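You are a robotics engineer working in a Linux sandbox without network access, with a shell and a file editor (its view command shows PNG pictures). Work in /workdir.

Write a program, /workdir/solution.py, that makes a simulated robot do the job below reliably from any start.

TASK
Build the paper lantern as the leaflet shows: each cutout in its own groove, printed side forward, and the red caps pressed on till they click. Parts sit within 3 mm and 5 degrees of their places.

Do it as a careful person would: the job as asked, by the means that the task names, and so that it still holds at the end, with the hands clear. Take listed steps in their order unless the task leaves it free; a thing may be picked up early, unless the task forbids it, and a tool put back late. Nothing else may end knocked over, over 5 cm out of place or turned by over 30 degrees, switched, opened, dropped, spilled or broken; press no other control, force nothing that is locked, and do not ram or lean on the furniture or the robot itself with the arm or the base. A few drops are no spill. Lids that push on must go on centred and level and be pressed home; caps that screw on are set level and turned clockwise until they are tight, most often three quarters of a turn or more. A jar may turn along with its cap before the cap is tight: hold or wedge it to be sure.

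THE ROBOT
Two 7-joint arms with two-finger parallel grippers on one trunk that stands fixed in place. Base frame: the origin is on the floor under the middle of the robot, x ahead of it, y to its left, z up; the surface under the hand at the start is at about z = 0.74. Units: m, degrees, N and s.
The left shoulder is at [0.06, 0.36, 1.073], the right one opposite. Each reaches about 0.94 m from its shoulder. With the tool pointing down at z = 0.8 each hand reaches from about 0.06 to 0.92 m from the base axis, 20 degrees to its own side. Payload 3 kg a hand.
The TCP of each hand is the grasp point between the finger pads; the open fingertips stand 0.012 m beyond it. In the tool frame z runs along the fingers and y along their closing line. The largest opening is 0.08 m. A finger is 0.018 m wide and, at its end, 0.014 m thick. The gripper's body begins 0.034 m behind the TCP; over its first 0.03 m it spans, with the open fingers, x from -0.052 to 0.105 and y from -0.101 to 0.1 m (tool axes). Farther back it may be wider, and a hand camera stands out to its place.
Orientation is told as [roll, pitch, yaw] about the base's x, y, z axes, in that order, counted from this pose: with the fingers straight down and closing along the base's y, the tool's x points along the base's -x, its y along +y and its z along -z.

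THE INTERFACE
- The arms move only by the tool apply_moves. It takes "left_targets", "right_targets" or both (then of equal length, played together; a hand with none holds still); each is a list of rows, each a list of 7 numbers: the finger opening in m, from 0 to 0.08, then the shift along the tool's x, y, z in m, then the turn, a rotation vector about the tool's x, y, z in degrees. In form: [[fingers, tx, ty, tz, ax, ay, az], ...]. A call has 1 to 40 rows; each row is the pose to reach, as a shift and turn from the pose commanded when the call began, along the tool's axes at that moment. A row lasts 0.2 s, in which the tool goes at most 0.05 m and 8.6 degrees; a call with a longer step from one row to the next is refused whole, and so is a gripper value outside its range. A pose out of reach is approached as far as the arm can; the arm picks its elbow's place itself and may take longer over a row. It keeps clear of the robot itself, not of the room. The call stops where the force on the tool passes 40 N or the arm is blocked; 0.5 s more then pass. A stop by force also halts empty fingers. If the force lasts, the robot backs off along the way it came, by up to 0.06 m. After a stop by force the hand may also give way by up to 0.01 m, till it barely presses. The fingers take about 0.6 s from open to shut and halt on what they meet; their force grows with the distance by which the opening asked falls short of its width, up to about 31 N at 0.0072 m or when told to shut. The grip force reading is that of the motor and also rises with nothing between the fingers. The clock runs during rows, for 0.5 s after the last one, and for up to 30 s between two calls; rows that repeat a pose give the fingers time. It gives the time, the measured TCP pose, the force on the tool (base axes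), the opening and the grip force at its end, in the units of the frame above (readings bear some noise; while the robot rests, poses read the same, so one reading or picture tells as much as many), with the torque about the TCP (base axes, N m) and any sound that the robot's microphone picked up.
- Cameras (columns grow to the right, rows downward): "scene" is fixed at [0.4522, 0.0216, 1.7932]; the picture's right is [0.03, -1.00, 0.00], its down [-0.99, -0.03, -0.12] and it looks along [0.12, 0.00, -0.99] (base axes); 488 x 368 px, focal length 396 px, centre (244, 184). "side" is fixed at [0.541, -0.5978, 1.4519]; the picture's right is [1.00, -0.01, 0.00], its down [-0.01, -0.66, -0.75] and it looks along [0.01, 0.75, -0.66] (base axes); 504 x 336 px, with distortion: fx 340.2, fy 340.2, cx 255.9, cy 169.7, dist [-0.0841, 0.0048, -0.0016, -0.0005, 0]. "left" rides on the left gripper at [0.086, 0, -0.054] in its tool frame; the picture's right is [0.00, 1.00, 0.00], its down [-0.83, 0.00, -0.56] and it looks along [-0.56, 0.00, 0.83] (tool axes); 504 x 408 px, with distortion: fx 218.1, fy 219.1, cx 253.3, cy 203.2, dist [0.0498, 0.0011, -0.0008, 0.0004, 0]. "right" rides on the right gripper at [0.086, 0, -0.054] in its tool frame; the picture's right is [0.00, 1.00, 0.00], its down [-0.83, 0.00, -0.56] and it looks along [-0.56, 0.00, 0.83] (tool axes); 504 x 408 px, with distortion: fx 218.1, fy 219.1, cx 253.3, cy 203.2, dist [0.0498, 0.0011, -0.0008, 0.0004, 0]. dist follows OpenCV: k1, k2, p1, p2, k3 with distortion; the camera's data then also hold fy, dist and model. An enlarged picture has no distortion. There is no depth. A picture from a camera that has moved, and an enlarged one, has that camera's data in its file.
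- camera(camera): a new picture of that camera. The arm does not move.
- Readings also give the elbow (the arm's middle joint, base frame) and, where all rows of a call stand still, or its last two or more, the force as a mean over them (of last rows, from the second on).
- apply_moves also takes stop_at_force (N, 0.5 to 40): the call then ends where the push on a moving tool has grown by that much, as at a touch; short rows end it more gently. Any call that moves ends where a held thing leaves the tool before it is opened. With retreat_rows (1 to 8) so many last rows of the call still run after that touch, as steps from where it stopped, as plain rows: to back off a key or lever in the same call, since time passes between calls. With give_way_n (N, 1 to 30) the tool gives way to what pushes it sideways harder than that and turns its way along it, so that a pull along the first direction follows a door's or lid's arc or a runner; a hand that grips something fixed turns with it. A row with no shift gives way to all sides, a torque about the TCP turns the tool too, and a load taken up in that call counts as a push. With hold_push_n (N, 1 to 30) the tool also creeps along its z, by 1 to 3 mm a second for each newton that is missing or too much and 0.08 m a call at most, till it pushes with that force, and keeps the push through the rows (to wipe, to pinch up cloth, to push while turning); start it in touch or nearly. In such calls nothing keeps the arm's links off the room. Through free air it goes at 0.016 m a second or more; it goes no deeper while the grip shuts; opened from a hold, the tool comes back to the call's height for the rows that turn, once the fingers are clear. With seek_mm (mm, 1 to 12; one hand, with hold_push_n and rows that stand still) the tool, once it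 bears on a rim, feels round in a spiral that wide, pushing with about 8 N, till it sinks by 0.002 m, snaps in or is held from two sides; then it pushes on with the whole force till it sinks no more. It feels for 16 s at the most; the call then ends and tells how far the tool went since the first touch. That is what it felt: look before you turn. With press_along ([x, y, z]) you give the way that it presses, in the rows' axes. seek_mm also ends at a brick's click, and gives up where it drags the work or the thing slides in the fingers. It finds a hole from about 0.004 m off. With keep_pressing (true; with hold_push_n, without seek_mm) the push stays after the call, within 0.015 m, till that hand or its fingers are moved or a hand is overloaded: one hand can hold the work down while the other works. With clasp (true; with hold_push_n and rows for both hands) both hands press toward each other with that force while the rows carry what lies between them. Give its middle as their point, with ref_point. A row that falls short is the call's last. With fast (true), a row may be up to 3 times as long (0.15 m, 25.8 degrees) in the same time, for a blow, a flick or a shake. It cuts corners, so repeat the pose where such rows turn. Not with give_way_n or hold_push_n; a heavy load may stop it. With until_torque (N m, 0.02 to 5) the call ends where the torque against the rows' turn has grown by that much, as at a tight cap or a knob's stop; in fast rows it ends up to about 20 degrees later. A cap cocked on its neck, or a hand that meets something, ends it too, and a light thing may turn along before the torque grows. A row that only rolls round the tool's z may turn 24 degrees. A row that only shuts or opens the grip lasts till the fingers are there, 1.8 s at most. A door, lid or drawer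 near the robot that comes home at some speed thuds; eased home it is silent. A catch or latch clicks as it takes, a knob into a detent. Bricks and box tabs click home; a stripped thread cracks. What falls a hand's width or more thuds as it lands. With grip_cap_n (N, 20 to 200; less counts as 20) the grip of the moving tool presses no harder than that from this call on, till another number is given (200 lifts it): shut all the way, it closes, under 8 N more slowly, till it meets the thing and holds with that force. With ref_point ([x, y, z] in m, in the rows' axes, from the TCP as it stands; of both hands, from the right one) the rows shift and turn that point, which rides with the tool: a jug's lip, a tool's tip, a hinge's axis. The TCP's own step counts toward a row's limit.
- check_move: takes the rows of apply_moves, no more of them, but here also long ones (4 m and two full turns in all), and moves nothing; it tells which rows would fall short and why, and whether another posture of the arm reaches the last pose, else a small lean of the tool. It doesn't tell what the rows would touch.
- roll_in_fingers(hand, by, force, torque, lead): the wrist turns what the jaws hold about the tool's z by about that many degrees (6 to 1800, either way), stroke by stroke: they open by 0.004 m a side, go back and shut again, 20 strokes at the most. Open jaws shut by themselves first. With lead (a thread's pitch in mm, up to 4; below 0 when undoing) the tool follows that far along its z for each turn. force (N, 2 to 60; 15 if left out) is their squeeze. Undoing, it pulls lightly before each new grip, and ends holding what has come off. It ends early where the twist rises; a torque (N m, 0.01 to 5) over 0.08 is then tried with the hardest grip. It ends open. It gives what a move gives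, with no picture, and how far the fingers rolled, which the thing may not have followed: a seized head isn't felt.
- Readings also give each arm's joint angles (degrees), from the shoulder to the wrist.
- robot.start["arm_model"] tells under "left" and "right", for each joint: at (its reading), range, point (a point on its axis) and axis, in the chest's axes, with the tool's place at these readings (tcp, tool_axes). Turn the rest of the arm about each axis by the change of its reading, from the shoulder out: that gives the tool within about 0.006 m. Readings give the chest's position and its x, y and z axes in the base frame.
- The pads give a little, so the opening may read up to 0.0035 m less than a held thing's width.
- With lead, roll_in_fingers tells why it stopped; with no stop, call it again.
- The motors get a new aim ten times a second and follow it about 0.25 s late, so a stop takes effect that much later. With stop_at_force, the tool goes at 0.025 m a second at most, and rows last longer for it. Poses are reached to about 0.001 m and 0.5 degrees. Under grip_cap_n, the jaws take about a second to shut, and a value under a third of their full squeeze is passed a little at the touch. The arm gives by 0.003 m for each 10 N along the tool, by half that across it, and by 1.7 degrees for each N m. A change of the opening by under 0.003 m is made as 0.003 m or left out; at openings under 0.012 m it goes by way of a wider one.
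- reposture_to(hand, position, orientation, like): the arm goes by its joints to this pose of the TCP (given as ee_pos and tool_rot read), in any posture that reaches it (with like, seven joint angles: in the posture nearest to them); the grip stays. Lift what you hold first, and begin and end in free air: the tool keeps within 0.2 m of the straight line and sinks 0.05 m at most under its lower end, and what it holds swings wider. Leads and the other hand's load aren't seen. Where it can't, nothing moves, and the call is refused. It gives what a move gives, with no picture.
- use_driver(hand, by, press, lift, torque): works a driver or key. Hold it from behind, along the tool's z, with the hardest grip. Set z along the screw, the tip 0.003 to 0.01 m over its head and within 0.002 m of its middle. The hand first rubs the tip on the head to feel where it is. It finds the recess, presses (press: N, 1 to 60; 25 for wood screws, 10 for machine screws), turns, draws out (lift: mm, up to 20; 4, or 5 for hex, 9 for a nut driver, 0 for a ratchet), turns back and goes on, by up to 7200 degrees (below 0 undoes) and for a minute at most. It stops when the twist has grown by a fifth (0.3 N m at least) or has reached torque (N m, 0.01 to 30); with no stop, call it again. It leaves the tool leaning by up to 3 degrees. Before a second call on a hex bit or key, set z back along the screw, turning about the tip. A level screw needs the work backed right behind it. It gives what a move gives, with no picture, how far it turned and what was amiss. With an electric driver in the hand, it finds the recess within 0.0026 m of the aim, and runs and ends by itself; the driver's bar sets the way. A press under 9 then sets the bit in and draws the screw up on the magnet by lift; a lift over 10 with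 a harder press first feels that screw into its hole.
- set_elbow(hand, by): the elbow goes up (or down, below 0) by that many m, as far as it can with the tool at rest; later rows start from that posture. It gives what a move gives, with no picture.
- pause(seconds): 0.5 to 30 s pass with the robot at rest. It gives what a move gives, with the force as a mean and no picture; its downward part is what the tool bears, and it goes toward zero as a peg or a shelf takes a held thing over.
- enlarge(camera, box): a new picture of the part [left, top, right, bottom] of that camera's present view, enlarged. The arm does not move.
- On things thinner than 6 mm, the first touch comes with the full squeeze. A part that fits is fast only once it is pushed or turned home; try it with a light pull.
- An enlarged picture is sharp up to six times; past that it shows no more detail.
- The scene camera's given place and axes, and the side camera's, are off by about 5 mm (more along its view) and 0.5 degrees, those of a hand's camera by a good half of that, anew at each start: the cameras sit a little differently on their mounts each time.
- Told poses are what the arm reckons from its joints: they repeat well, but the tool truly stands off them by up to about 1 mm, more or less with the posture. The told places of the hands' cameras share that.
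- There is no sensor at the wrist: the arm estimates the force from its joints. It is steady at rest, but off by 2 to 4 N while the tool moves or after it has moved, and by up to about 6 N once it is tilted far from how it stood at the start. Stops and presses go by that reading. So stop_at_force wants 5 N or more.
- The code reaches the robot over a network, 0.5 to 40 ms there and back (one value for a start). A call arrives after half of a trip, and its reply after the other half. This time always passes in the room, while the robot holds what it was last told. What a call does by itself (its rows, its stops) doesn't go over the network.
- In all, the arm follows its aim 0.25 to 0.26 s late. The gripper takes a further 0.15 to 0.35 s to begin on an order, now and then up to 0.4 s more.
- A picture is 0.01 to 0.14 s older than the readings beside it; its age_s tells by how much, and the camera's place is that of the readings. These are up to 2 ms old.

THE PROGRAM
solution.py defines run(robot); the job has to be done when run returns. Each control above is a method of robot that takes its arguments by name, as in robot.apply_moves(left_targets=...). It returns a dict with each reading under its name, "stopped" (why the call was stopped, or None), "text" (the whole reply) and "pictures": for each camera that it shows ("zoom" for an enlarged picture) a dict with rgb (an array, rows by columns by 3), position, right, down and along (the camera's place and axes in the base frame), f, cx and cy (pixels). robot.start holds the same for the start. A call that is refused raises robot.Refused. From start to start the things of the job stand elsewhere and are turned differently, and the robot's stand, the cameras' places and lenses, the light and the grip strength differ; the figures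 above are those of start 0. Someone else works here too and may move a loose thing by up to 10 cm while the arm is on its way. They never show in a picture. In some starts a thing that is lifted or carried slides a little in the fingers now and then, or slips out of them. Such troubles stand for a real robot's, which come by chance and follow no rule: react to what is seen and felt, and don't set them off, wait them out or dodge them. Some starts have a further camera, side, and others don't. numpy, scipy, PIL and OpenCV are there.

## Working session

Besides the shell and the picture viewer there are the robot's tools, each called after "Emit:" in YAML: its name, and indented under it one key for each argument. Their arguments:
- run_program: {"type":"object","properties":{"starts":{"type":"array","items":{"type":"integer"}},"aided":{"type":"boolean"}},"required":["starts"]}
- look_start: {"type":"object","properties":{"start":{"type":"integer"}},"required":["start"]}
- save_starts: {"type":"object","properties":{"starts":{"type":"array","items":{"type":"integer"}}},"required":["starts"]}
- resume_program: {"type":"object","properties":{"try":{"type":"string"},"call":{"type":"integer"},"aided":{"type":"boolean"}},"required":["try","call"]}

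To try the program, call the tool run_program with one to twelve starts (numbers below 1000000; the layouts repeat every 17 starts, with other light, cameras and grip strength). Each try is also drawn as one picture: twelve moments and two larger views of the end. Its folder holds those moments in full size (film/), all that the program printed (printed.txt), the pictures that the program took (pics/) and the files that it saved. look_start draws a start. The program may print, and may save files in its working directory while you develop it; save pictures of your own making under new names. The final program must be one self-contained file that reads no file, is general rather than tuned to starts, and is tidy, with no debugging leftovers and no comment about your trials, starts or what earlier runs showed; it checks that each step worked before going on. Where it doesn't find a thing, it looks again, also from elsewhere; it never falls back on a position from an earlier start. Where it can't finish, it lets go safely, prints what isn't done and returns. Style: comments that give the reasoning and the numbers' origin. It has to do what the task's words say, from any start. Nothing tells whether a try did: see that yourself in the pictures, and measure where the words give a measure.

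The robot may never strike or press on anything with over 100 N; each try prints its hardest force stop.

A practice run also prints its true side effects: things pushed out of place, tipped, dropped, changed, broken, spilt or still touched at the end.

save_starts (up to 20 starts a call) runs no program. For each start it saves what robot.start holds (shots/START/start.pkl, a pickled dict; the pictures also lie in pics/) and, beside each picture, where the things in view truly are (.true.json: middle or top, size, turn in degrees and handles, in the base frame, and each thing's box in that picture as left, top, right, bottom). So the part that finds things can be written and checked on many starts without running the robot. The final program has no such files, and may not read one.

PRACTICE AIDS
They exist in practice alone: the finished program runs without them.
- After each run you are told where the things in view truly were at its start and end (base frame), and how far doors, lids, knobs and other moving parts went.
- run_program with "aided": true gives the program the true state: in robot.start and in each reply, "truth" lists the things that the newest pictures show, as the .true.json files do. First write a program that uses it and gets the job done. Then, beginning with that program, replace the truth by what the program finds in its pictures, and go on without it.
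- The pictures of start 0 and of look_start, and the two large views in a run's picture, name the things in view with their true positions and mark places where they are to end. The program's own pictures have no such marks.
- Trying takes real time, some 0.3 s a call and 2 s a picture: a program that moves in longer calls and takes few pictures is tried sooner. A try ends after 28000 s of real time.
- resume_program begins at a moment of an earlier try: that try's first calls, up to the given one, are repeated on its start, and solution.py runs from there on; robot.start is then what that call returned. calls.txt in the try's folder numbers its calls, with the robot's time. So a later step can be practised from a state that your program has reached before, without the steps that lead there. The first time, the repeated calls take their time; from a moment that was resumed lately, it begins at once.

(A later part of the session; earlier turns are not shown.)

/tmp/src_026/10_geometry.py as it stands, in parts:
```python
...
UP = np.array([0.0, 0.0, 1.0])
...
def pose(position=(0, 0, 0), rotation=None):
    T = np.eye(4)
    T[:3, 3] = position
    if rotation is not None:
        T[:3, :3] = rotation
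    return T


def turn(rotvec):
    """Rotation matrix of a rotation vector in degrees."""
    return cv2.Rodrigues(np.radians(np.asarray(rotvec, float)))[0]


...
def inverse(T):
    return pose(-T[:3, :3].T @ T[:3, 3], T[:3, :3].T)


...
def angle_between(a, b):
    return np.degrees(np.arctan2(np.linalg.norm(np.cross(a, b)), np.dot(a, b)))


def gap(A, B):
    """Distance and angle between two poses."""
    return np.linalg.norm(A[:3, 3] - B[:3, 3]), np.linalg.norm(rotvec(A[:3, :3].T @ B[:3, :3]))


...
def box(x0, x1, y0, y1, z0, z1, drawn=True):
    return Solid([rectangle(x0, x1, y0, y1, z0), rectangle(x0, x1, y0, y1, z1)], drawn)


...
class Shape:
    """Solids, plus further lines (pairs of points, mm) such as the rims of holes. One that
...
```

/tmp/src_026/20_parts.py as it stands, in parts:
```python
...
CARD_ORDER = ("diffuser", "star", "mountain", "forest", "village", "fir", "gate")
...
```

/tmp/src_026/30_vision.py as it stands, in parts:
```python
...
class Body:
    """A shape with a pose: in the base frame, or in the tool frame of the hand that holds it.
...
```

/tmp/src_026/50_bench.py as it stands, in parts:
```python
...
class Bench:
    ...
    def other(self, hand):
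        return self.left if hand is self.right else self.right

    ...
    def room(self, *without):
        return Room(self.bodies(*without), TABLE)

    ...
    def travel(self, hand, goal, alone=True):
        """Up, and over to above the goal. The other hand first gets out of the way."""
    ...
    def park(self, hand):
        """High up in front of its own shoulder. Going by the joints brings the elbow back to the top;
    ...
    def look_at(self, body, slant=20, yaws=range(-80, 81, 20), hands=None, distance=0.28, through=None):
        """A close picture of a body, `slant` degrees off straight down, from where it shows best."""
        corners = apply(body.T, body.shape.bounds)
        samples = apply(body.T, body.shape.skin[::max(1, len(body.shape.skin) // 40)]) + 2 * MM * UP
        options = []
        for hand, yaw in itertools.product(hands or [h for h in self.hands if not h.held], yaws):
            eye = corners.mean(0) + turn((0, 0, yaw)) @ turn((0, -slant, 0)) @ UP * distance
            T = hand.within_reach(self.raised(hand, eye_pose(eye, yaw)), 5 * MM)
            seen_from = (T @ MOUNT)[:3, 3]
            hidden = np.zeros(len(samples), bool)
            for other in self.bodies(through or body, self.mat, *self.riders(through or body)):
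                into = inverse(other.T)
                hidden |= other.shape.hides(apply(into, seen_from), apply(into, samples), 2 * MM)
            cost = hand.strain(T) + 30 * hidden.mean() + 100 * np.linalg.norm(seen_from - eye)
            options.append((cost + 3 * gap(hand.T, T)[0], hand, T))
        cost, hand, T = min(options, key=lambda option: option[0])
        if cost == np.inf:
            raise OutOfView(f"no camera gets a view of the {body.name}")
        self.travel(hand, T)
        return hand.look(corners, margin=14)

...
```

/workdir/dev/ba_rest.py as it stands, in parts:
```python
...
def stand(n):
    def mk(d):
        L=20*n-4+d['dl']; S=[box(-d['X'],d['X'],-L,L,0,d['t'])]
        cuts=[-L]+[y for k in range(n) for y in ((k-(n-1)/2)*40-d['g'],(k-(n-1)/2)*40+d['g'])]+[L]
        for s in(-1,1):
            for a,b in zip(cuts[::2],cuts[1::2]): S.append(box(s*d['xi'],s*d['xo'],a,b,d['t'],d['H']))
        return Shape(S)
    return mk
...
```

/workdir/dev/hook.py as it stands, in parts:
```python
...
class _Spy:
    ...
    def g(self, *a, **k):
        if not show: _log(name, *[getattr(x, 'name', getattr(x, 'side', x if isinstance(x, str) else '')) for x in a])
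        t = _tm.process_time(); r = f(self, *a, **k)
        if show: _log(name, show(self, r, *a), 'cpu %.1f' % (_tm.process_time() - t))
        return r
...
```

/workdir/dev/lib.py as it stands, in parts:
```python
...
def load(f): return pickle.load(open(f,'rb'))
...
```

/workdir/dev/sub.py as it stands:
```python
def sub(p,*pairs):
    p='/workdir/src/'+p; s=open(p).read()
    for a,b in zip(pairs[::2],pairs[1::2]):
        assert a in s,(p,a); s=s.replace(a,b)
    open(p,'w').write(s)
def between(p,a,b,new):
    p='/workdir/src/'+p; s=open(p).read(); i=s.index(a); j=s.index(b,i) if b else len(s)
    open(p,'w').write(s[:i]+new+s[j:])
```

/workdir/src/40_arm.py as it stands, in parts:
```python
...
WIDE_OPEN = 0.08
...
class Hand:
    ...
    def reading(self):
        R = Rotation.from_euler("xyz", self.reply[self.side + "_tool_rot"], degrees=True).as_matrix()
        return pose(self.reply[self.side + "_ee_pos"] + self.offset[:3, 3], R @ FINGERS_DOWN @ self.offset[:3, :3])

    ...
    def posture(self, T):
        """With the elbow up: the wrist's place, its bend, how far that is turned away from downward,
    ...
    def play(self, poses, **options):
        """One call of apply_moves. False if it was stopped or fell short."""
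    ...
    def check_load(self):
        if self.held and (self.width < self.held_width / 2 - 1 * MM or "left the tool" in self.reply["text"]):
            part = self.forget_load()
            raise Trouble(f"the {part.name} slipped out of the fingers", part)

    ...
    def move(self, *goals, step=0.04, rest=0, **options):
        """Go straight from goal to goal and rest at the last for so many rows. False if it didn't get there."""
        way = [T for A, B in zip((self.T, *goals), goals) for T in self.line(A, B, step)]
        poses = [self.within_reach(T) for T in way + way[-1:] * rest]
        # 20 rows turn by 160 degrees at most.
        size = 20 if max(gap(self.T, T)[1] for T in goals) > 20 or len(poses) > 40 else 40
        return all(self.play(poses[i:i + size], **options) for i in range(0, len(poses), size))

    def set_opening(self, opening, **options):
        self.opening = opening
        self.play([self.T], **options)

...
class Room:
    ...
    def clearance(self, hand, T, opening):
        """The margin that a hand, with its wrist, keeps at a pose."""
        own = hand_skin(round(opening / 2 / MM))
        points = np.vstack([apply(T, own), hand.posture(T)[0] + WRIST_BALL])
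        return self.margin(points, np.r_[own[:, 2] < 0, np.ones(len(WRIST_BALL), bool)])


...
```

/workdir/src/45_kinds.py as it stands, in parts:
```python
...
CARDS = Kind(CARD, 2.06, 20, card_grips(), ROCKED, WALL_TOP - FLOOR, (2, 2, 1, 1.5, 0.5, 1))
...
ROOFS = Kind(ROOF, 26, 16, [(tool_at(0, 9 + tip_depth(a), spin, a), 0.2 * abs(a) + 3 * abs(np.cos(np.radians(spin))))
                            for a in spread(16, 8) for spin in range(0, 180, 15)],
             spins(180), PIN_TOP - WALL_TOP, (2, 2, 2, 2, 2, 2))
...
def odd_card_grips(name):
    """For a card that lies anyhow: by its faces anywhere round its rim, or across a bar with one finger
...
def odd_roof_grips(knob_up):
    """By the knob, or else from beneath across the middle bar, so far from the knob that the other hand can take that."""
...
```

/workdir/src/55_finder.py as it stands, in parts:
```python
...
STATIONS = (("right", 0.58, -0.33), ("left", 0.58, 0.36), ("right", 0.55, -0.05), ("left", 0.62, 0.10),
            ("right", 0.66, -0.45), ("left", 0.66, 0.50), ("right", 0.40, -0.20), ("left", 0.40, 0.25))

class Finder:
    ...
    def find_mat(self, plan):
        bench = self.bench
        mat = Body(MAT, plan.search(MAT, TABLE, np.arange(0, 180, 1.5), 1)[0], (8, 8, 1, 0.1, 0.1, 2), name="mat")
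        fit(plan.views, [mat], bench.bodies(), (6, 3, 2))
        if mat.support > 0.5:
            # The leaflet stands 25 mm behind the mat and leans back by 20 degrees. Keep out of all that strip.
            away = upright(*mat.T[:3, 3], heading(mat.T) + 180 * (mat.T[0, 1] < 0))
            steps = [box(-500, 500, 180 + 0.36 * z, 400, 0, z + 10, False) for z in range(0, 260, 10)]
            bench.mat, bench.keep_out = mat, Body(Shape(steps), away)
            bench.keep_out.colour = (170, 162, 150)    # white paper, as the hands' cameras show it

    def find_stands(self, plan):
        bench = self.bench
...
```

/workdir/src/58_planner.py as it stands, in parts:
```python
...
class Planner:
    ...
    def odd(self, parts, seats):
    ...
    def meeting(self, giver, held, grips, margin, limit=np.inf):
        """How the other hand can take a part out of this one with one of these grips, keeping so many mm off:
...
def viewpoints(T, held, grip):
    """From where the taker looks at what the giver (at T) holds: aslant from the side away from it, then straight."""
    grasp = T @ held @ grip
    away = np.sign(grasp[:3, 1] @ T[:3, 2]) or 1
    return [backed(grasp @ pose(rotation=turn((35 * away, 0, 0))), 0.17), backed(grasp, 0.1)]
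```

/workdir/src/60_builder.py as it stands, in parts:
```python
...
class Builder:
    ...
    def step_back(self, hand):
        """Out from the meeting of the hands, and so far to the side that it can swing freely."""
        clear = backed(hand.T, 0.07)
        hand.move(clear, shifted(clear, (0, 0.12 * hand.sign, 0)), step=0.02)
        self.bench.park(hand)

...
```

View /workdir/v/a.png

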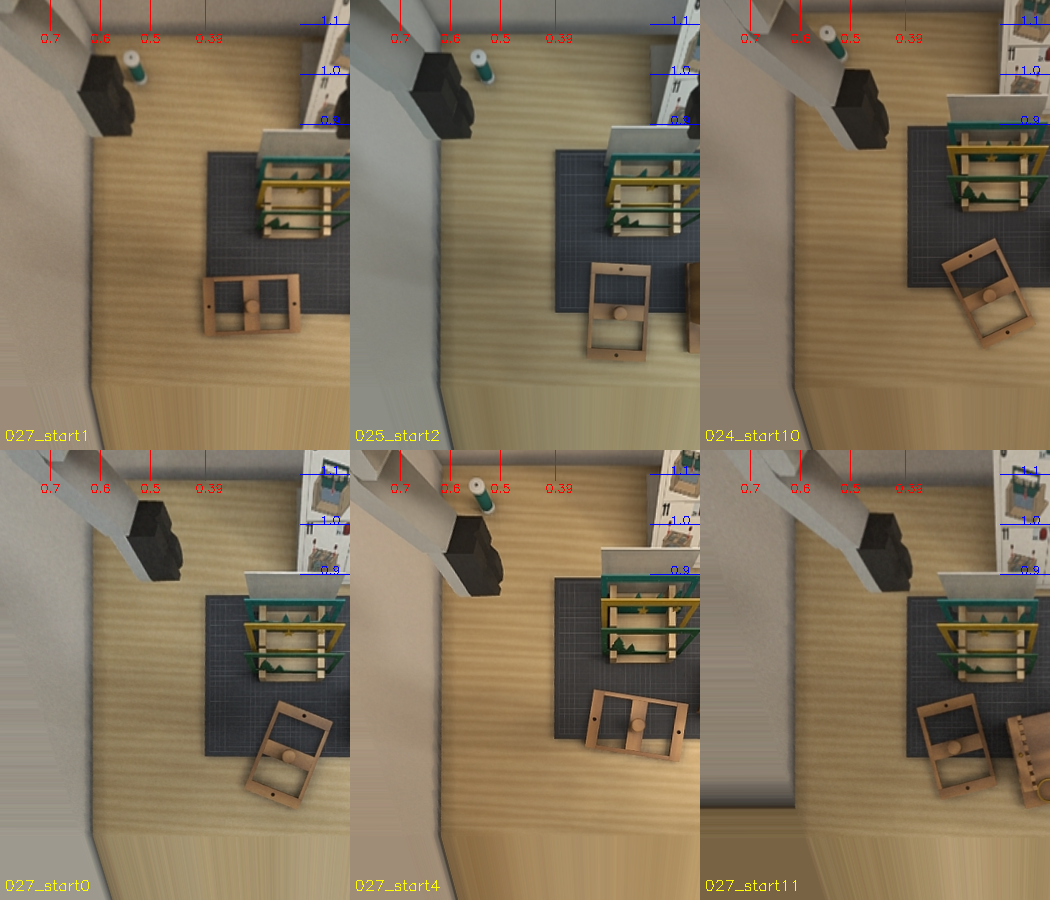

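```bash
cd /workdir; cat > dev/t_elbow.py <<'E'
exec(open('/workdir/dev/lib.py').read())
import pickle
class Rb: pass
for pat in sys.argv[1:]:
  for f in sorted(glob.glob('/workdir/runs/'+pat+'*/rec.pkl')):
    R=pickle.load(open(f,'rb')); rb=Rb(); rb.start=dict(R[0][2]); rb.start['pictures']={k:{**p,'rgb':cv2.imdecode(p['rgb'],1)} for k,p in rb.start['pictures'].items()}
    H={s:Hand(rb,s) for s in('left','right')}; last={s:rb.start for s in H}
    for i,(n,kw,o) in enumerate(R[1:],1):
        for s,h in H.items():
            if s+'_targets' in kw:
                h.reply=last[s]; T0=h.reading(); P=[T0@pose(r[1:4],turn(r[4:])) for r in kw[s+'_targets']]
                A=np.array([h.posture(T)[1:] for T in P]); e0,e1=h.sign*last[s][s+'_elbow'][1],h.sign*o[s+'_elbow'][1]
                sp=min(np.linalg.norm(h.posture(T)[0]-h.shoulder) for T in P)
                bad=A[:,0].min()<12 or A[:,1].max()>110 or A[:,2].min()<10
                if e1>.44 and e1>e0+.02 or bad: print(f.split('/')[-2],i,s[0],'elbow %.2f->%.2f'%(e0,e1),'bend min %.0f end %.0f swivel max %.0f roll min %.0f span %.2f'%(A[:,0].min(),A[-1,0],A[:,1].max(),A[:,2].min(),sp),'tilt %.0f'%angle_between(P[-1][:3,2],-UP),np.round(o[s+'_joint angles']).astype(int))
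            if s+'_elbow' in o: last[s]=o
print(rb.start['arm_model']['left']['range'],rb.start['arm_model']['right']['range'])
E
python dev/t_elbow.py 017 022 023 024 026 027 | cut -c1-190
```

```text
017_start16 111 r elbow 0.36->0.45 bend min 68 end 68 swivel max 21 roll min 127 span 0.32 tilt 20 [ 36 -35 -17 142  10  65 -72]
017_start38 141 l elbow 0.35->0.46 bend min 41 end 71 swivel max 0 roll min 37 span 0.44 tilt 0 [-26  58  26  54 -23  73 -76]
017_start40 115 r elbow 0.35->0.45 bend min 68 end 68 swivel max 21 roll min 127 span 0.32 tilt 20 [ 35 -35 -16 143  10  65 -73]
017_start40 187 r elbow 0.36->0.45 bend min 67 end 67 swivel max 21 roll min 127 span 0.32 tilt 20 [ 36 -35 -17 143  10  64 -72]
017_start40 226 r elbow 0.36->0.45 bend min 68 end 68 swivel max 21 roll min 127 span 0.32 tilt 20 [ 36 -35 -17 142  10  65 -72]
017_start7 142 r elbow 0.36->0.45 bend min 68 end 68 swivel max 21 roll min 127 span 0.32 tilt 20 [ 36 -36 -17 143  10  65 -72]
017_start7 193 r elbow 0.36->0.45 bend min 68 end 68 swivel max 21 roll min 127 span 0.32 tilt 20 [ 35 -36 -16 143  10  64 -72]
022_start3 65 r elbow 0.37->0.37 bend min 6 end 6 swivel max 27 roll min 30 span 0.20 tilt 20 [   0    5   -4  154 -134   -2   41]
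022_start3 66 r elbow 0.37->0.36 bend min 6 end 6 swivel max 28 roll min 30 span 0.36 tilt 20 [   0    5   -4  153 -133   -2   40]
022_start3 67 r elbow 0.36->0.43 bend min 9 end 12 swivel max 16 roll min 33 span 0.20 tilt 20 [ 24 -29 -28 174 -46  17 -50]
022_start3 71 r elbow 0.39->0.44 bend min 57 end 59 swivel max 0 roll min 58 span 0.24 tilt 0 [ 22 -49 -10 168  -9  60  20]
022_start3 73 r elbow 0.44->0.48 bend min 58 end 58 swivel max 0 roll min 115 span 0.25 tilt 0 [ 29 -48 -26 166 -22  62 -28]
022_start3 76 r elbow 0.48->0.51 bend min 35 end 35 swivel max 0 roll min 52 span 0.25 tilt 0 [  71  -33  -56  164  -40   44 -129]
022_start3 77 r elbow 0.51->0.39 bend min 0 end 0 swivel max 4 roll min 52 span 0.25 tilt 0 [ 157  -21 -150  157  -69   11 -106]
022_start3 78 r elbow 0.39->0.43 bend min 11 end 17 swivel max 1 roll min 97 span 0.37 tilt 0 [ 146  -28 -141  154  -81   18  -98]
022_start3 81 r elbow 0.43->0.46 bend min 2 end 19 swivel max 3 roll min 52 span 0.25 tilt 0 [  92  -21  -82  164  -48   28 -124]
022_start3 84 r elbow 0.46->0.57 bend min 17 end 31 swivel max 71 roll min -14 span 0.25 tilt 30 [  90  -38 -101  169  -40   13 -152]
022_start3 87 r elbow 0.57->0.43 bend min 17 end 19 swivel max 66 roll min -14 span 0.24 tilt 0 [  87  -16  -75  165  -41   24 -130]
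022_start3 88 r elbow 0.43->0.41 bend min 2 end 18 swivel max 1 roll min 51 span 0.25 tilt 0 [ 150  -25 -144  156  -77   15 -100]
022_start3 90 r elbow 0.41->0.52 bend min 3 end 35 swivel max 4 roll min 52 span 0.25 tilt 0 [  73  -36  -58  164  -44   46 -126]
022_start3 94 r elbow 0.43->0.49 bend min 57 end 60 swivel max 0 roll min 58 span 0.24 tilt 0 [ 31 -51 -20 168 -17  62  27]
022_start3 96 r elbow 0.49->0.53 bend min 58 end 58 swivel max 0 roll min 115 span 0.24 tilt 0 [ 38 -53 -35 166 -30  66 -21]
022_start3 100 r elbow 0.41->0.42 bend min 3 end 14 swivel max 0 roll min 11 span 0.20 tilt 0 [ 32 -27 -19 174 -16  33 119]
022_start3 114 r elbow 0.42->0.48 bend min 41 end 57 swivel max 0 roll min 18 span 0.22 tilt 0 [ 37 -44 -18 165 -15  58  81]
022_start3 116 r elbow 0.48->0.54 bend min 57 end 60 swivel max 0 roll min 58 span 0.24 tilt 0 [ 42 -55 -31 168 -27  66  35]
022_start3 118 r elbow 0.54->0.58 bend min 58 end 58 swivel max 0 roll min 115 span 0.24 tilt 0 [ 48 -60 -44 164 -40  72 -13]
022_start3 121 r elbow 0.58->0.62 bend min 35 end 35 swivel max 0 roll min 52 span 0.24 tilt 0 [  88  -59  -74  161  -64   66 -112]
022_start3 122 r elbow 0.62->0.59 bend min 1 end 1 swivel max 2 roll min 36 span 0.25 tilt 0 [ 112  -56 -113  155  -95   50  -98]
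022_start3 127 r elbow 0.59->0.60 bend min 2 end 19 swivel max 4 roll min 52 span 0.25 tilt 0 [  97  -52  -91  160  -76   54 -107]
022_start3 130 r elbow 0.60->0.57 bend min 17 end 30 swivel max 72 roll min -14 span 0.25 tilt 30 [  89  -38 -101  169  -40   13 -152]
022_start3 133 r elbow 0.57->0.43 bend min 17 end 19 swivel max 66 roll min -14 span 0.25 tilt 0 [  86  -16  -74  165  -40   25 -129]
022_start3 134 r elbow 0.43->0.41 bend min 3 end 17 swivel max 6 roll min 53 span 0.25 tilt 0 [ 150  -25 -144  156  -76   15 -101]
022_start3 136 r elbow 0.41->0.52 bend min 4 end 35 swivel max 5 roll min 52 span 0.25 tilt 0 [  73  -35  -58  164  -44   46 -126]
023_start0 92 r elbow 0.36->0.45 bend min 68 end 68 swivel max 21 roll min 127 span 0.32 tilt 20 [ 36 -36 -17 143  10  65 -72]
023_start1 127 r elbow 0.36->0.45 bend min 67 end 67 swivel max 21 roll min 127 span 0.32 tilt 20 [ 36 -36 -17 143  10  64 -72]
024_start0 93 l elbow 0.43->0.46 bend min 92 end 99 swivel max 0 roll min 135 span 0.70 tilt 0 [-19  42 -11  41   7  98 -76]
024_start0 101 l elbow 0.42->0.46 bend min 92 end 99 swivel max 0 roll min 136 span 0.69 tilt 0 [-18  40 -10  43   7  97 -75]
024_start0 112 r elbow 0.41->0.44 bend min 64 end 67 swivel max 0 roll min 108 span 0.54 tilt 0 [-26  13 -13 101   3  67 -90]
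024_start10 217 r elbow 0.36->0.45 bend min 67 end 67 swivel max 21 roll min 127 span 0.32 tilt 20 [ 36 -35 -17 142  10  65 -72]
024_start10 274 l elbow 0.25->0.34 bend min 25 end 25 swivel max 30 roll min 5 span 0.38 tilt 31 [  16  -16   20  143   39   28 -208]
024_start10 285 l elbow 0.34->0.34 bend min 25 end 25 swivel max 28 roll min 7 span 0.38 tilt 31 [  16  -16   20  144   40   28 -209]
024_start10 286 l elbow 0.34->0.44 bend min 28 end 46 swivel max 31 roll min -8 span 0.35 tilt 31 [  32  -37  -15  151   18   42 -206]
024_start10 292 l elbow 0.36->0.45 bend min 67 end 67 swivel max 21 roll min 127 span 0.32 tilt 20 [ 36 -36 -17 143  10  65 -72]
024_start11 147 r elbow 0.36->0.54 bend min 73 end 77 swivel max 41 roll min 84 span 0.31 tilt 40 [ 35 -60 -40 160   6  62 -93]
024_start11 148 r elbow 0.54->0.68 bend min 78 end 83 swivel max 82 roll min -15 span 0.28 tilt 80 [  70  -89  -78  169  -13   28 -182]
024_start11 149 r elbow 0.68->0.69 bend min 84 end 84 swivel max 84 roll min 8 span 0.28 tilt 81 [  72  -90  -80  169  -15   26 -186]
024_start11 151 r elbow 0.69->0.57 bend min 22 end 22 swivel max 85 roll min -14 span 0.27 tilt 52 [  68  -53  -35  166  -16   13 -146]
024_start11 154 r elbow 0.57->0.52 bend min 14 end 14 swivel max 62 roll min -15 span 0.31 tilt 52 [  78  -40  -42  163  -14    1 -147]
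024_start11 155 r elbow 0.52->0.51 bend min 13 end 13 swivel max 65 roll min -10 span 0.35 tilt 52 [  81  -36  -44  162  -13   -3 -147]
024_start11 156 r elbow 0.51->0.48 bend min 13 end 13 swivel max 69 roll min 2 span 0.37 tilt 52 [  87  -31  -49  160  -12   -6 -147]
024_start11 157 r elbow 0.48->0.48 bend min 12 end 12 swivel max 67 roll min 2 span 0.37 tilt 52 [  88  -32  -50  160  -13   -6 -148]
024_start11 249 r elbow 0.36->0.51 bend min 74 end 82 swivel max 39 roll min 86 span 0.32 tilt 42 [ 38 -44 -44 152  14  68 -99]
024_start11 250 r elbow 0.51->0.67 bend min 82 end 97 swivel max 72 roll min -16 span 0.35 tilt 84 [  81  -75  -86  152   12   48 -193]
024_start11 251 r elbow 0.67->0.68 bend min 98 end 105 swivel max 82 roll min 1 span 0.38 tilt 98 [  87  -99  -95  150   -7   43 -209]
024_start11 255 r elbow 0.36->0.54 bend min 64 end 64 swivel max 38 roll min 90 span 0.29 tilt 35 [ 40 -57 -34 162   4  53 -90]
024_start11 256 r elbow 0.54->0.64 bend min 51 end 51 swivel max 93 roll min -13 span 0.29 tilt 71 [  90  -68  -73  166  -23    3 -177]
024_start11 262 r elbow 0.58->0.55 bend min 42 end 42 swivel max 110 roll min 22 span 0.36 tilt 71 [ 117  -56  -85  158  -20  -16 -175]
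024_start11 283 l elbow 0.22->0.19 bend min 52 end 65 swivel max 14 roll min 6 span 0.62 tilt 16 [ 39  65 -27  41  40  70 106]
024_start11 285 l elbow 0.19->0.19 bend min 61 end 61 swivel max 15 roll min 7 span 0.71 tilt 16 [ 39  68 -25  43  40  66 105]
024_start11 287 l elbow 0.19->0.19 bend min 61 end 61 swivel max 15 roll min 7 span 0.71 tilt 16 [ 39  70 -25  41  40  65 106]
024_start11 288 l elbow 0.19->0.19 bend min 62 end 62 swivel max 14 roll min 6 span 0.72 tilt 16 [ 37  76 -24  33  39  66 108]
024_start11 289 l elbow 0.19->0.19 bend min 62 end 62 swivel max 14 roll min 6 span 0.72 tilt 16 [ 37  76 -24  33  39  66 108]
024_start11 290 l elbow 0.19->0.21 bend min 63 end 76 swivel max 14 roll min 3 span 0.72 tilt 16 [ 34  66 -23  26  34  81 113]
024_start11 338 l elbow 0.36->0.45 bend min 67 end 67 swivel max 21 roll min 127 span 0.32 tilt 20 [ 35 -36 -17 143  10  64 -72]
026_start12 181 l elbow 0.34->0.31 bend min 2 end 2 swivel max 8 roll min 120 span 0.30 tilt 8 [ 17  14   3 156 -11   2   7]
026_start12 186 l elbow 0.29->0.34 bend min 3 end 26 swivel max 1 roll min 41 span 0.31 tilt 8 [ 10 -11  13 157   6  26  -6]
026_start12 702 l elbow 0.19->0.18 bend min 12 end 12 swivel max 36 roll min 123 span 0.52 tilt 17 [ 39  40  12 119  11   7 -59]
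026_start12 703 l elbow 0.18->0.18 bend min 12 end 12 swivel max 36 roll min 123 span 0.52 tilt 17 [ 39  40  12 119  11   7 -59]
026_start6 230 l elbow 0.34->0.34 bend min 11 end 11 swivel max 3 roll min 136 span 0.41 tilt 4 [  4  27   1 138  -4  12 -73]
026_start6 231 l elbow 0.34->0.34 bend min 12 end 12 swivel max 1 roll min 135 span 0.41 tilt 4 [  4  27   1 138  -4  12 -73]
026_start6 251 l elbow 0.36->0.36 bend min 11 end 11 swivel max 2 roll min 136 span 0.41 tilt 4 [ -4  28   6 137 -14  12 -65]
026_start6 252 l elbow 0.36->0.36 bend min 11 end 11 swivel max 0 roll min 134 span 0.41 tilt 4 [ -4  28   6 137 -14  12 -65]
027_start0 64 l elbow 0.38->0.57 bend min 4 end 19 swivel max 174 roll min -15 span 0.28 tilt 62 [  56  -44  -67  163 -150   32   73]
027_start0 65 l elbow 0.57->0.65 bend min 24 end 98 swivel max 175 roll min -14 span 0.19 tilt 101 [  61  -68  -86  169 -163   46   66]
027_start0 66 l elbow 0.65->0.65 bend min 33 end 33 swivel max 175 roll min -8 span 0.26 tilt 70 [  61  -68  -86  169 -163   46   66]
027_start0 67 l elbow 0.65->0.65 bend min 27 end 27 swivel max 174 roll min -8 span 0.23 tilt 70 [  57  -69  -84  172 -162   45   65]
027_start0 68 l elbow 0.65->0.65 bend min 31 end 31 swivel max 175 roll min -8 span 0.25 tilt 70 [  58  -69  -84  172 -162   45   65]
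027_start0 70 l elbow 0.65->0.53 bend min 7 end 7 swivel max 174 roll min -8 span 0.26 tilt 70 [  32  -58  -38  162 -112   20   52]
027_start0 71 l elbow 0.53->0.54 bend min 11 end 72 swivel max 64 roll min 6 span 0.23 tilt 0 [ 42 -54 -37 148 -30  81  -6]
027_start0 73 l elbow 0.54->0.56 bend min 70 end 70 swivel max 0 roll min 150 span 0.35 tilt 0 [ 48 -54 -44 144 -34  82 -27]
027_start1 67 l elbow 0.35->0.54 bend min 7 end 104 swivel max 170 roll min -3 span 0.20 tilt 104 [ 87 -38 -75 131 -40  66  37]
027_start11 67 l elbow 0.38->0.27 bend min 10 end 28 swivel max 152 roll min -12 span 0.32 tilt 65 [ -57  -22   46  158  148   35 -176]
027_start11 68 l elbow 0.27->0.41 bend min 33 end 94 swivel max 157 roll min 15 span 0.23 tilt 100 [ -63    3   37  171  154   94 -179]
027_start11 69 l elbow 0.41->0.41 bend min 95 end 95 swivel max 155 roll min 32 span 0.23 tilt 101 [ -63    3   37  171  154   94 -179]
027_start11 70 l elbow 0.41->0.56 bend min 98 end 100 swivel max 152 roll min 29 span 0.19 tilt 101 [-129   35   77  174  127   74 -203]
027_start11 71 l elbow 0.56->0.56 bend min 100 end 100 swivel max 148 roll min 29 span 0.19 tilt 101 [-129   35   77  174  127   74 -202]
027_start11 73 l elbow 0.56->0.58 bend min 36 end 36 swivel max 152 roll min 33 span 0.17 tilt 100 [-143   54   87  174  128   54 -209]
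027_start4 68 l elbow 0.35->0.05 bend min 8 end 84 swivel max 168 roll min -13 span 0.26 tilt 97 [118  99 -79 155 163  42 -67]
027_start4 69 l elbow 0.05->0.05 bend min 38 end 38 swivel max 166 roll min 19 span 0.33 tilt 73 [118  98 -79 155 164  42 -67]
027_start4 70 l elbow 0.05->0.06 bend min 36 end 36 swivel max 165 roll min 18 span 0.28 tilt 73 [126  86 -84 162 163  37 -79]
027_start4 71 l elbow 0.06->0.06 bend min 36 end 36 swivel max 164 roll min 18 span 0.28 tilt 73 [126  86 -84 162 163  37 -79]
027_start4 73 l elbow 0.06->0.08 bend min 15 end 16 swivel max 162 roll min 16 span 0.29 tilt 73 [ 128   78 -123  155  111   36  -63]
[[-164.0, 164.0], [-99.0, 99.0], [-164.0, 164.0], [6.0, 174.0], [-164.0, 164.0], [-33.0, 179.0], [-209.0, 119.0]] [[-164.0, 164.0], [-99.0, 99.0], [-164.0, 164.0], [6.0, 174.0], [-164.0, 164
```

```bash
cd /workdir; python - <<'E'
exec(open('dev/sub.py').read())
between('40_arm.py','''        # 20 rows turn by 160 degrees at most.''','''    def set_opening(self''','''        if max(gap(self.T, T)[1] for T in goals) < 20 and len(poses) <= 40:
            return self.play(poses, **options)
        # 20 rows turn by 160 degrees at most. Turning a tilted tool swings the elbow out fast, so that goes in short pieces.
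        size = 4 if max(angle_between(T[:3, 2], -UP) for T in poses) > 30 else 20
        for i in range(0, len(poses), size):
            arrived = self.play(poses[i:i + size], **options)
            self.tuck_elbow()
            if not arrived:
                return False
        return True

    def tuck_elbow(self):
        """Bring the elbow back to the top if it has swung outward, where a wall may stand."""
        if self.sign * (self.reply[self.side + "_elbow"][1] - self.shoulder[1]) > 0.06:
            with contextlib.suppress(self.robot.Refused):
                self.reply = self.robot.set_elbow(hand=self.side, by=0.3)
                self.T = self.reading()
                self.check_load()

''')
sub('55_finder.py','''            steps = [box(-500, 500, 180 + 0.36 * z, 400, 0, z + 10, False) for z in range(0, 260, 10)]
            bench.mat, bench.keep_out = mat, Body(Shape(steps), away)
''','''            steps = [box(-500, 500, 180 + 0.36 * z, 400, 0, z + 10, False) for z in range(0, 260, 10)]
            # The table ends at a wall, 225 mm beyond the mat's left end. 35 mm are left for the hand to turn in.
            wall = box(-700, -580, -700, 400, 0, 1000, False)
            bench.mat, bench.keep_out = mat, Body(Shape([*steps, wall]), away)
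''','("left", 0.66, 0.50)','("left", 0.66, 0.45)')
sub('50_bench.py','''        options = []
        for hand, yaw in itertools.product(hands or''','''        options, room = [], self.room()
        for hand, yaw in itertools.product(hands or''','''            options.append((cost + 3 * gap(hand.T, T)[0], hand, T))
''','''            if room.clearance(hand, T, WIDE_OPEN):
                options.append((cost + 3 * gap(hand.T, T)[0], hand, T))
''','''        cost, hand, T = min(options, key=lambda option: option[0])
''','''        cost, hand, T = min(options, key=lambda option: option[0], default=(np.inf, None, None))
''')
E
cat > dev/x_elbow.py <<'E'
def run(robot):
    b = Builder(_Spy(robot)); bench = b.bench; rng = np.random.default_rng(int(robot.start['pictures']['left']['rgb'].sum()))
    for h in bench.hands: bench.park(h)
    for i in range(8):
        giver = bench.hands[i % 2]; taker = bench.other(giver)
        if i < 6:
            kind = CARDS; odd = [g for g in odd_card_grips(CARD_ORDER[1 + rng.integers(6)]) if (g[2] > 3) == (i < 4) and g[1] < 6]
        else:
            kind = ROOFS; odd = odd_roof_grips(False)
        for _ in range(20):
            held = inverse(odd[rng.integers(len(odd))][0])
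            cost, T, grip = b.planner.meeting(giver, held, sorted([(c, G) for G, c in kind.grips], key=lambda g: g[0]), 15)
            if T is not None and cost < 14: break
        if T is None: print(i, 'none'); continue
        n0 = len(_REC); res = []
        try:
            for h, V in [(giver, T)] + [(taker, V) for V in viewpoints(T, held, grip)]:
                bench.travel(h, V, alone=False); res.append('%.0f/%.0f t%.0f r%.0f' % (gap(h.T, V)[0] * 1000, gap(h.T, V)[1], angle_between(V[:3, 2], -UP), h.posture(V)[3]))
            b.step_back(taker); b.step_back(giver)
        except Trouble as t: res.append(str(t))
        print(i, giver.side, 'cost %.1f' % cost, res, 'elbows', [round(max(h.sign * o[h.side + '_elbow'][1] for _, _, o in _REC[n0:]), 2) for h in bench.hands], 'tucks', sum(r[0] == 'set_elbow' for r in _REC[n0:]), 'calls', len(_REC) - n0)
    _pk.dump(_REC, open('rec.pkl', 'wb'))
E
python dev/build.py dev/hook.py dev/x_elbow.py
```

```text
2285 lines
```

Emit:
run_program:
  starts: [11,12]
  aided: true

```text
start 11: the program ran to its end; ended at 319 s after 214 calls; force stops 0; side effects: none; picture: runs/028_start11/film.png
truly, at the start (base frame, m): lantern frame middle [0.545, 0.254, 0.815], turned 103.0 degrees; gate cutout middle [0.742, -0.05, 0.806], turned -90.0 degrees; fir cutout middle [0.703, 0.39, 0.806], turned -90.0 degrees; village cutout middle [0.782, -0.05, 0.806], turned -90.0 degrees; forest cutout middle [0.783, 0.39, 0.806], turned -90.0 degrees; mountain cutout middle [0.702, -0.05, 0.806], turned -90.0 degrees; star cutout middle [0.745, 0.39, 0.806], turned -90.0 degrees; diffuser sheet middle [0.823, 0.39, 0.806], turned -90.0 degrees; roof frame middle [0.56, 0.459, 0.763], turned 15.0 degrees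; battery tealight middle [0.59, 0.052, 0.767], turned 167.0 degrees; battery tealight middle [0.561, -0.018, 0.767], turned 10.0 degrees; pin cap middle [0.561, -0.067, 0.758], turned 12.0 degrees; pin cap middle [0.746, -0.151, 0.758], turned 21.0 degrees; napkin middle [0.393, -0.569, 0.761], its own corners [[0.404, -0.524, 0.74], [0.447, -0.615, 0.747], [0.327, -0.682, 0.74], [0.28, -0.516, 0.74]], 35% lying open; napkin middle [0.608, -0.582, 0.763], its own corners [[0.628, -0.554, 0.742], [0.66, -0.623, 0.76], [0.683, -0.635, 0.786], [0.515, -0.648, 0.74]], 27% lying open; card stand middle [0.763, 0.39, 0.764], turned -90.0 degrees
truly, at the end (base frame, m): lantern frame middle [0.545, 0.254, 0.815], turned 103.0 degrees; gate cutout middle [0.742, -0.05, 0.806], turned -90.0 degrees; fir cutout middle [0.703, 0.39, 0.806], turned -90.0 degrees; village cutout middle [0.782, -0.05, 0.806], turned -90.0 degrees; forest cutout middle [0.783, 0.39, 0.806], turned -90.0 degrees; mountain cutout middle [0.702, -0.05, 0.806], turned -90.0 degrees; star cutout middle [0.745, 0.39, 0.806], turned -90.0 degrees; diffuser sheet middle [0.823, 0.39, 0.806], turned -90.0 degrees; roof frame middle [0.56, 0.459, 0.763], turned 15.0 degrees; battery tealight middle [0.59, 0.052, 0.767], turned 167.0 degrees; battery tealight middle [0.561, -0.018, 0.767], turned 10.0 degrees; pin cap middle [0.561, -0.067, 0.758], turned 12.0 degrees; pin cap middle [0.746, -0.151, 0.758], turned 21.0 degrees; napkin middle [0.393, -0.569, 0.761], its own corners [[0.404, -0.524, 0.74], [0.447, -0.615, 0.747], [0.327, -0.682, 0.74], [0.28, -0.516, 0.74]], 35% lying open
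0 left cost 5.6 ['0/0 t52 r36', '0/0 t87 r164', '0/0 t52 r129'] elbows [0.68, 0.43] tucks 12 calls 36
1 right cost 7.4 ['0/0 t47 r35', '0/0 t81 r156', '0/0 t47 r137'] elbows [0.42, 0.47] tucks 6 calls 26
2 left cost 10.7 ['0/0 t38 r7', '0/0 t73 r154', '0/0 t38 r116'] elbows [0.64, 0.43] tucks 9 calls 31
3 right cost 3.4 ['0/0 t45 r111', '0/0 t80 r157', '0/0 t45 r118'] elbows [0.43, 0.43] tucks 2 calls 20
4 left cost 1.2 ['0/0 t45 r37', '0/0 t55 r113', '0/0 t45 r113'] elbows [0.36, 0.5] tucks 7 calls 26
5 right cost 1.6 ['0/0 t53 r45', '1/0 t60 r93', '1/0 t53 r103'] elbows [0.47, 0.36] tucks 8 calls 27
6 left cost 6.4 ['0/0 t81 r76', '0/0 t83 r64', '0/0 t81 r68'] elbows [0.38, 0.38] tucks 0 calls 23
7 right cost 7.0 ['0/0 t76 r75', '67/25 t79 r63', '0/0 t76 r85'] elbows [0.45, 0.42] tucks 3 calls 23

start 12: the program ran to its end; ended at 258 s after 165 calls; force stops 0; side effects: none; picture: runs/028_start12/film.png
truly, at the start (base frame, m): lantern frame middle [0.642, 0.17, 0.815], turned -90.0 degrees; gate cutout middle [0.735, -0.05, 0.806], turned -90.0 degrees; fir cutout middle [0.695, 0.39, 0.806], turned -90.0 degrees; village cutout middle [0.775, -0.05, 0.806], turned -90.0 degrees; forest cutout middle [0.775, 0.39, 0.806], turned -90.0 degrees; mountain cutout middle [0.695, -0.05, 0.806], turned -90.0 degrees; star cutout middle [0.737, 0.39, 0.806], turned -90.0 degrees; diffuser sheet middle [0.815, 0.39, 0.806], turned -90.0 degrees; roof frame middle [0.552, 0.435, 0.763], turned -105.0 degrees; battery tealight middle [0.62, -0.004, 0.767], turned -54.0 degrees; battery tealight middle [0.539, -0.052, 0.767], turned 58.0 degrees; pin cap middle [0.444, -0.027, 0.75], turned -49.0 degrees; pin cap middle [0.696, -0.189,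 0.758], turned -145.0 degrees; card stand middle [0.735, -0.05, 0.764], turned -90.0 degrees; card stand middle [0.755, 0.39, 0.764], turned -90.0 degrees; project board middle [0.69, 0.17, 0.744], turned -90.0 degrees
truly, at the end (base frame, m): lantern frame middle [0.642, 0.17, 0.815], turned -90.0 degrees; gate cutout middle [0.735, -0.05, 0.806], turned -90.0 degrees; fir cutout middle [0.695, 0.39, 0.806], turned -90.0 degrees; village cutout middle [0.775, -0.05, 0.806], turned -90.0 degrees; forest cutout middle [0.775, 0.39, 0.806], turned -90.0 degrees; mountain cutout middle [0.695, -0.05, 0.806], turned -90.0 degrees; star cutout middle [0.737, 0.39, 0.806], turned -90.0 degrees; diffuser sheet middle [0.815, 0.39, 0.806], turned -90.0 degrees; roof frame middle [0.552, 0.435, 0.763], turned -105.0 degrees; battery tealight middle [0.62, -0.004, 0.767], turned -54.0 degrees; battery tealight middle [0.539, -0.052, 0.767], turned 58.0 degrees; pin cap middle [0.444, -0.027, 0.75], turned -49.0 degrees; pin cap middle [0.696, -0.189, 0.758], turned -145.0 degrees; napkin middle [0.393, -0.569, 0.761], its own corners [[0.404, -0.524, 0.74], [0.447, -0.615, 0.747], [0.327, -0.682, 0.74], [0.28, -0.516, 0.74]], 35% lying open
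0 left cost 5.9 ['0/0 t47 r113', '0/0 t81 r156', '0/0 t47 r137'] elbows [0.39, 0.42] tucks 1 calls 17
1 right cost 0.3 ['0/0 t53 r99', '0/0 t88 r163', '0/0 t53 r127'] elbows [0.44, 0.44] tucks 2 calls 20
2 left cost 5.7 ['0/0 t45 r122', '0/0 t80 r158', '0/0 t45 r122'] elbows [0.48, 0.42] tucks 3 calls 21
3 right cost 5.9 ['0/0 t47 r113', '0/0 t81 r156', '0/0 t47 r137'] elbows [0.42, 0.39] tucks 1 calls 17
4 left cost 2.7 ['0/0 t42 r30', '0/0 t52 r116', '0/0 t42 r116'] elbows [0.36, 0.42] tucks 0 calls 20
5 right cost 2.6 ['0/1 t79 r82', '0/0 t81 r80', '0/0 t78 r75'] elbows [0.41, 0.43] tucks 2 calls 25
6 left cost 5.7 ['0/0 t71 r63', '0/0 t75 r58', '0/0 t71 r63'] elbows [0.38, 0.38] tucks 0 calls 21
7 right cost 7.0 ['0/1 t76 r73', '69/26 t79 r63', '0/0 t76 r85'] elbows [0.45, 0.38] tucks 2 calls 22
```

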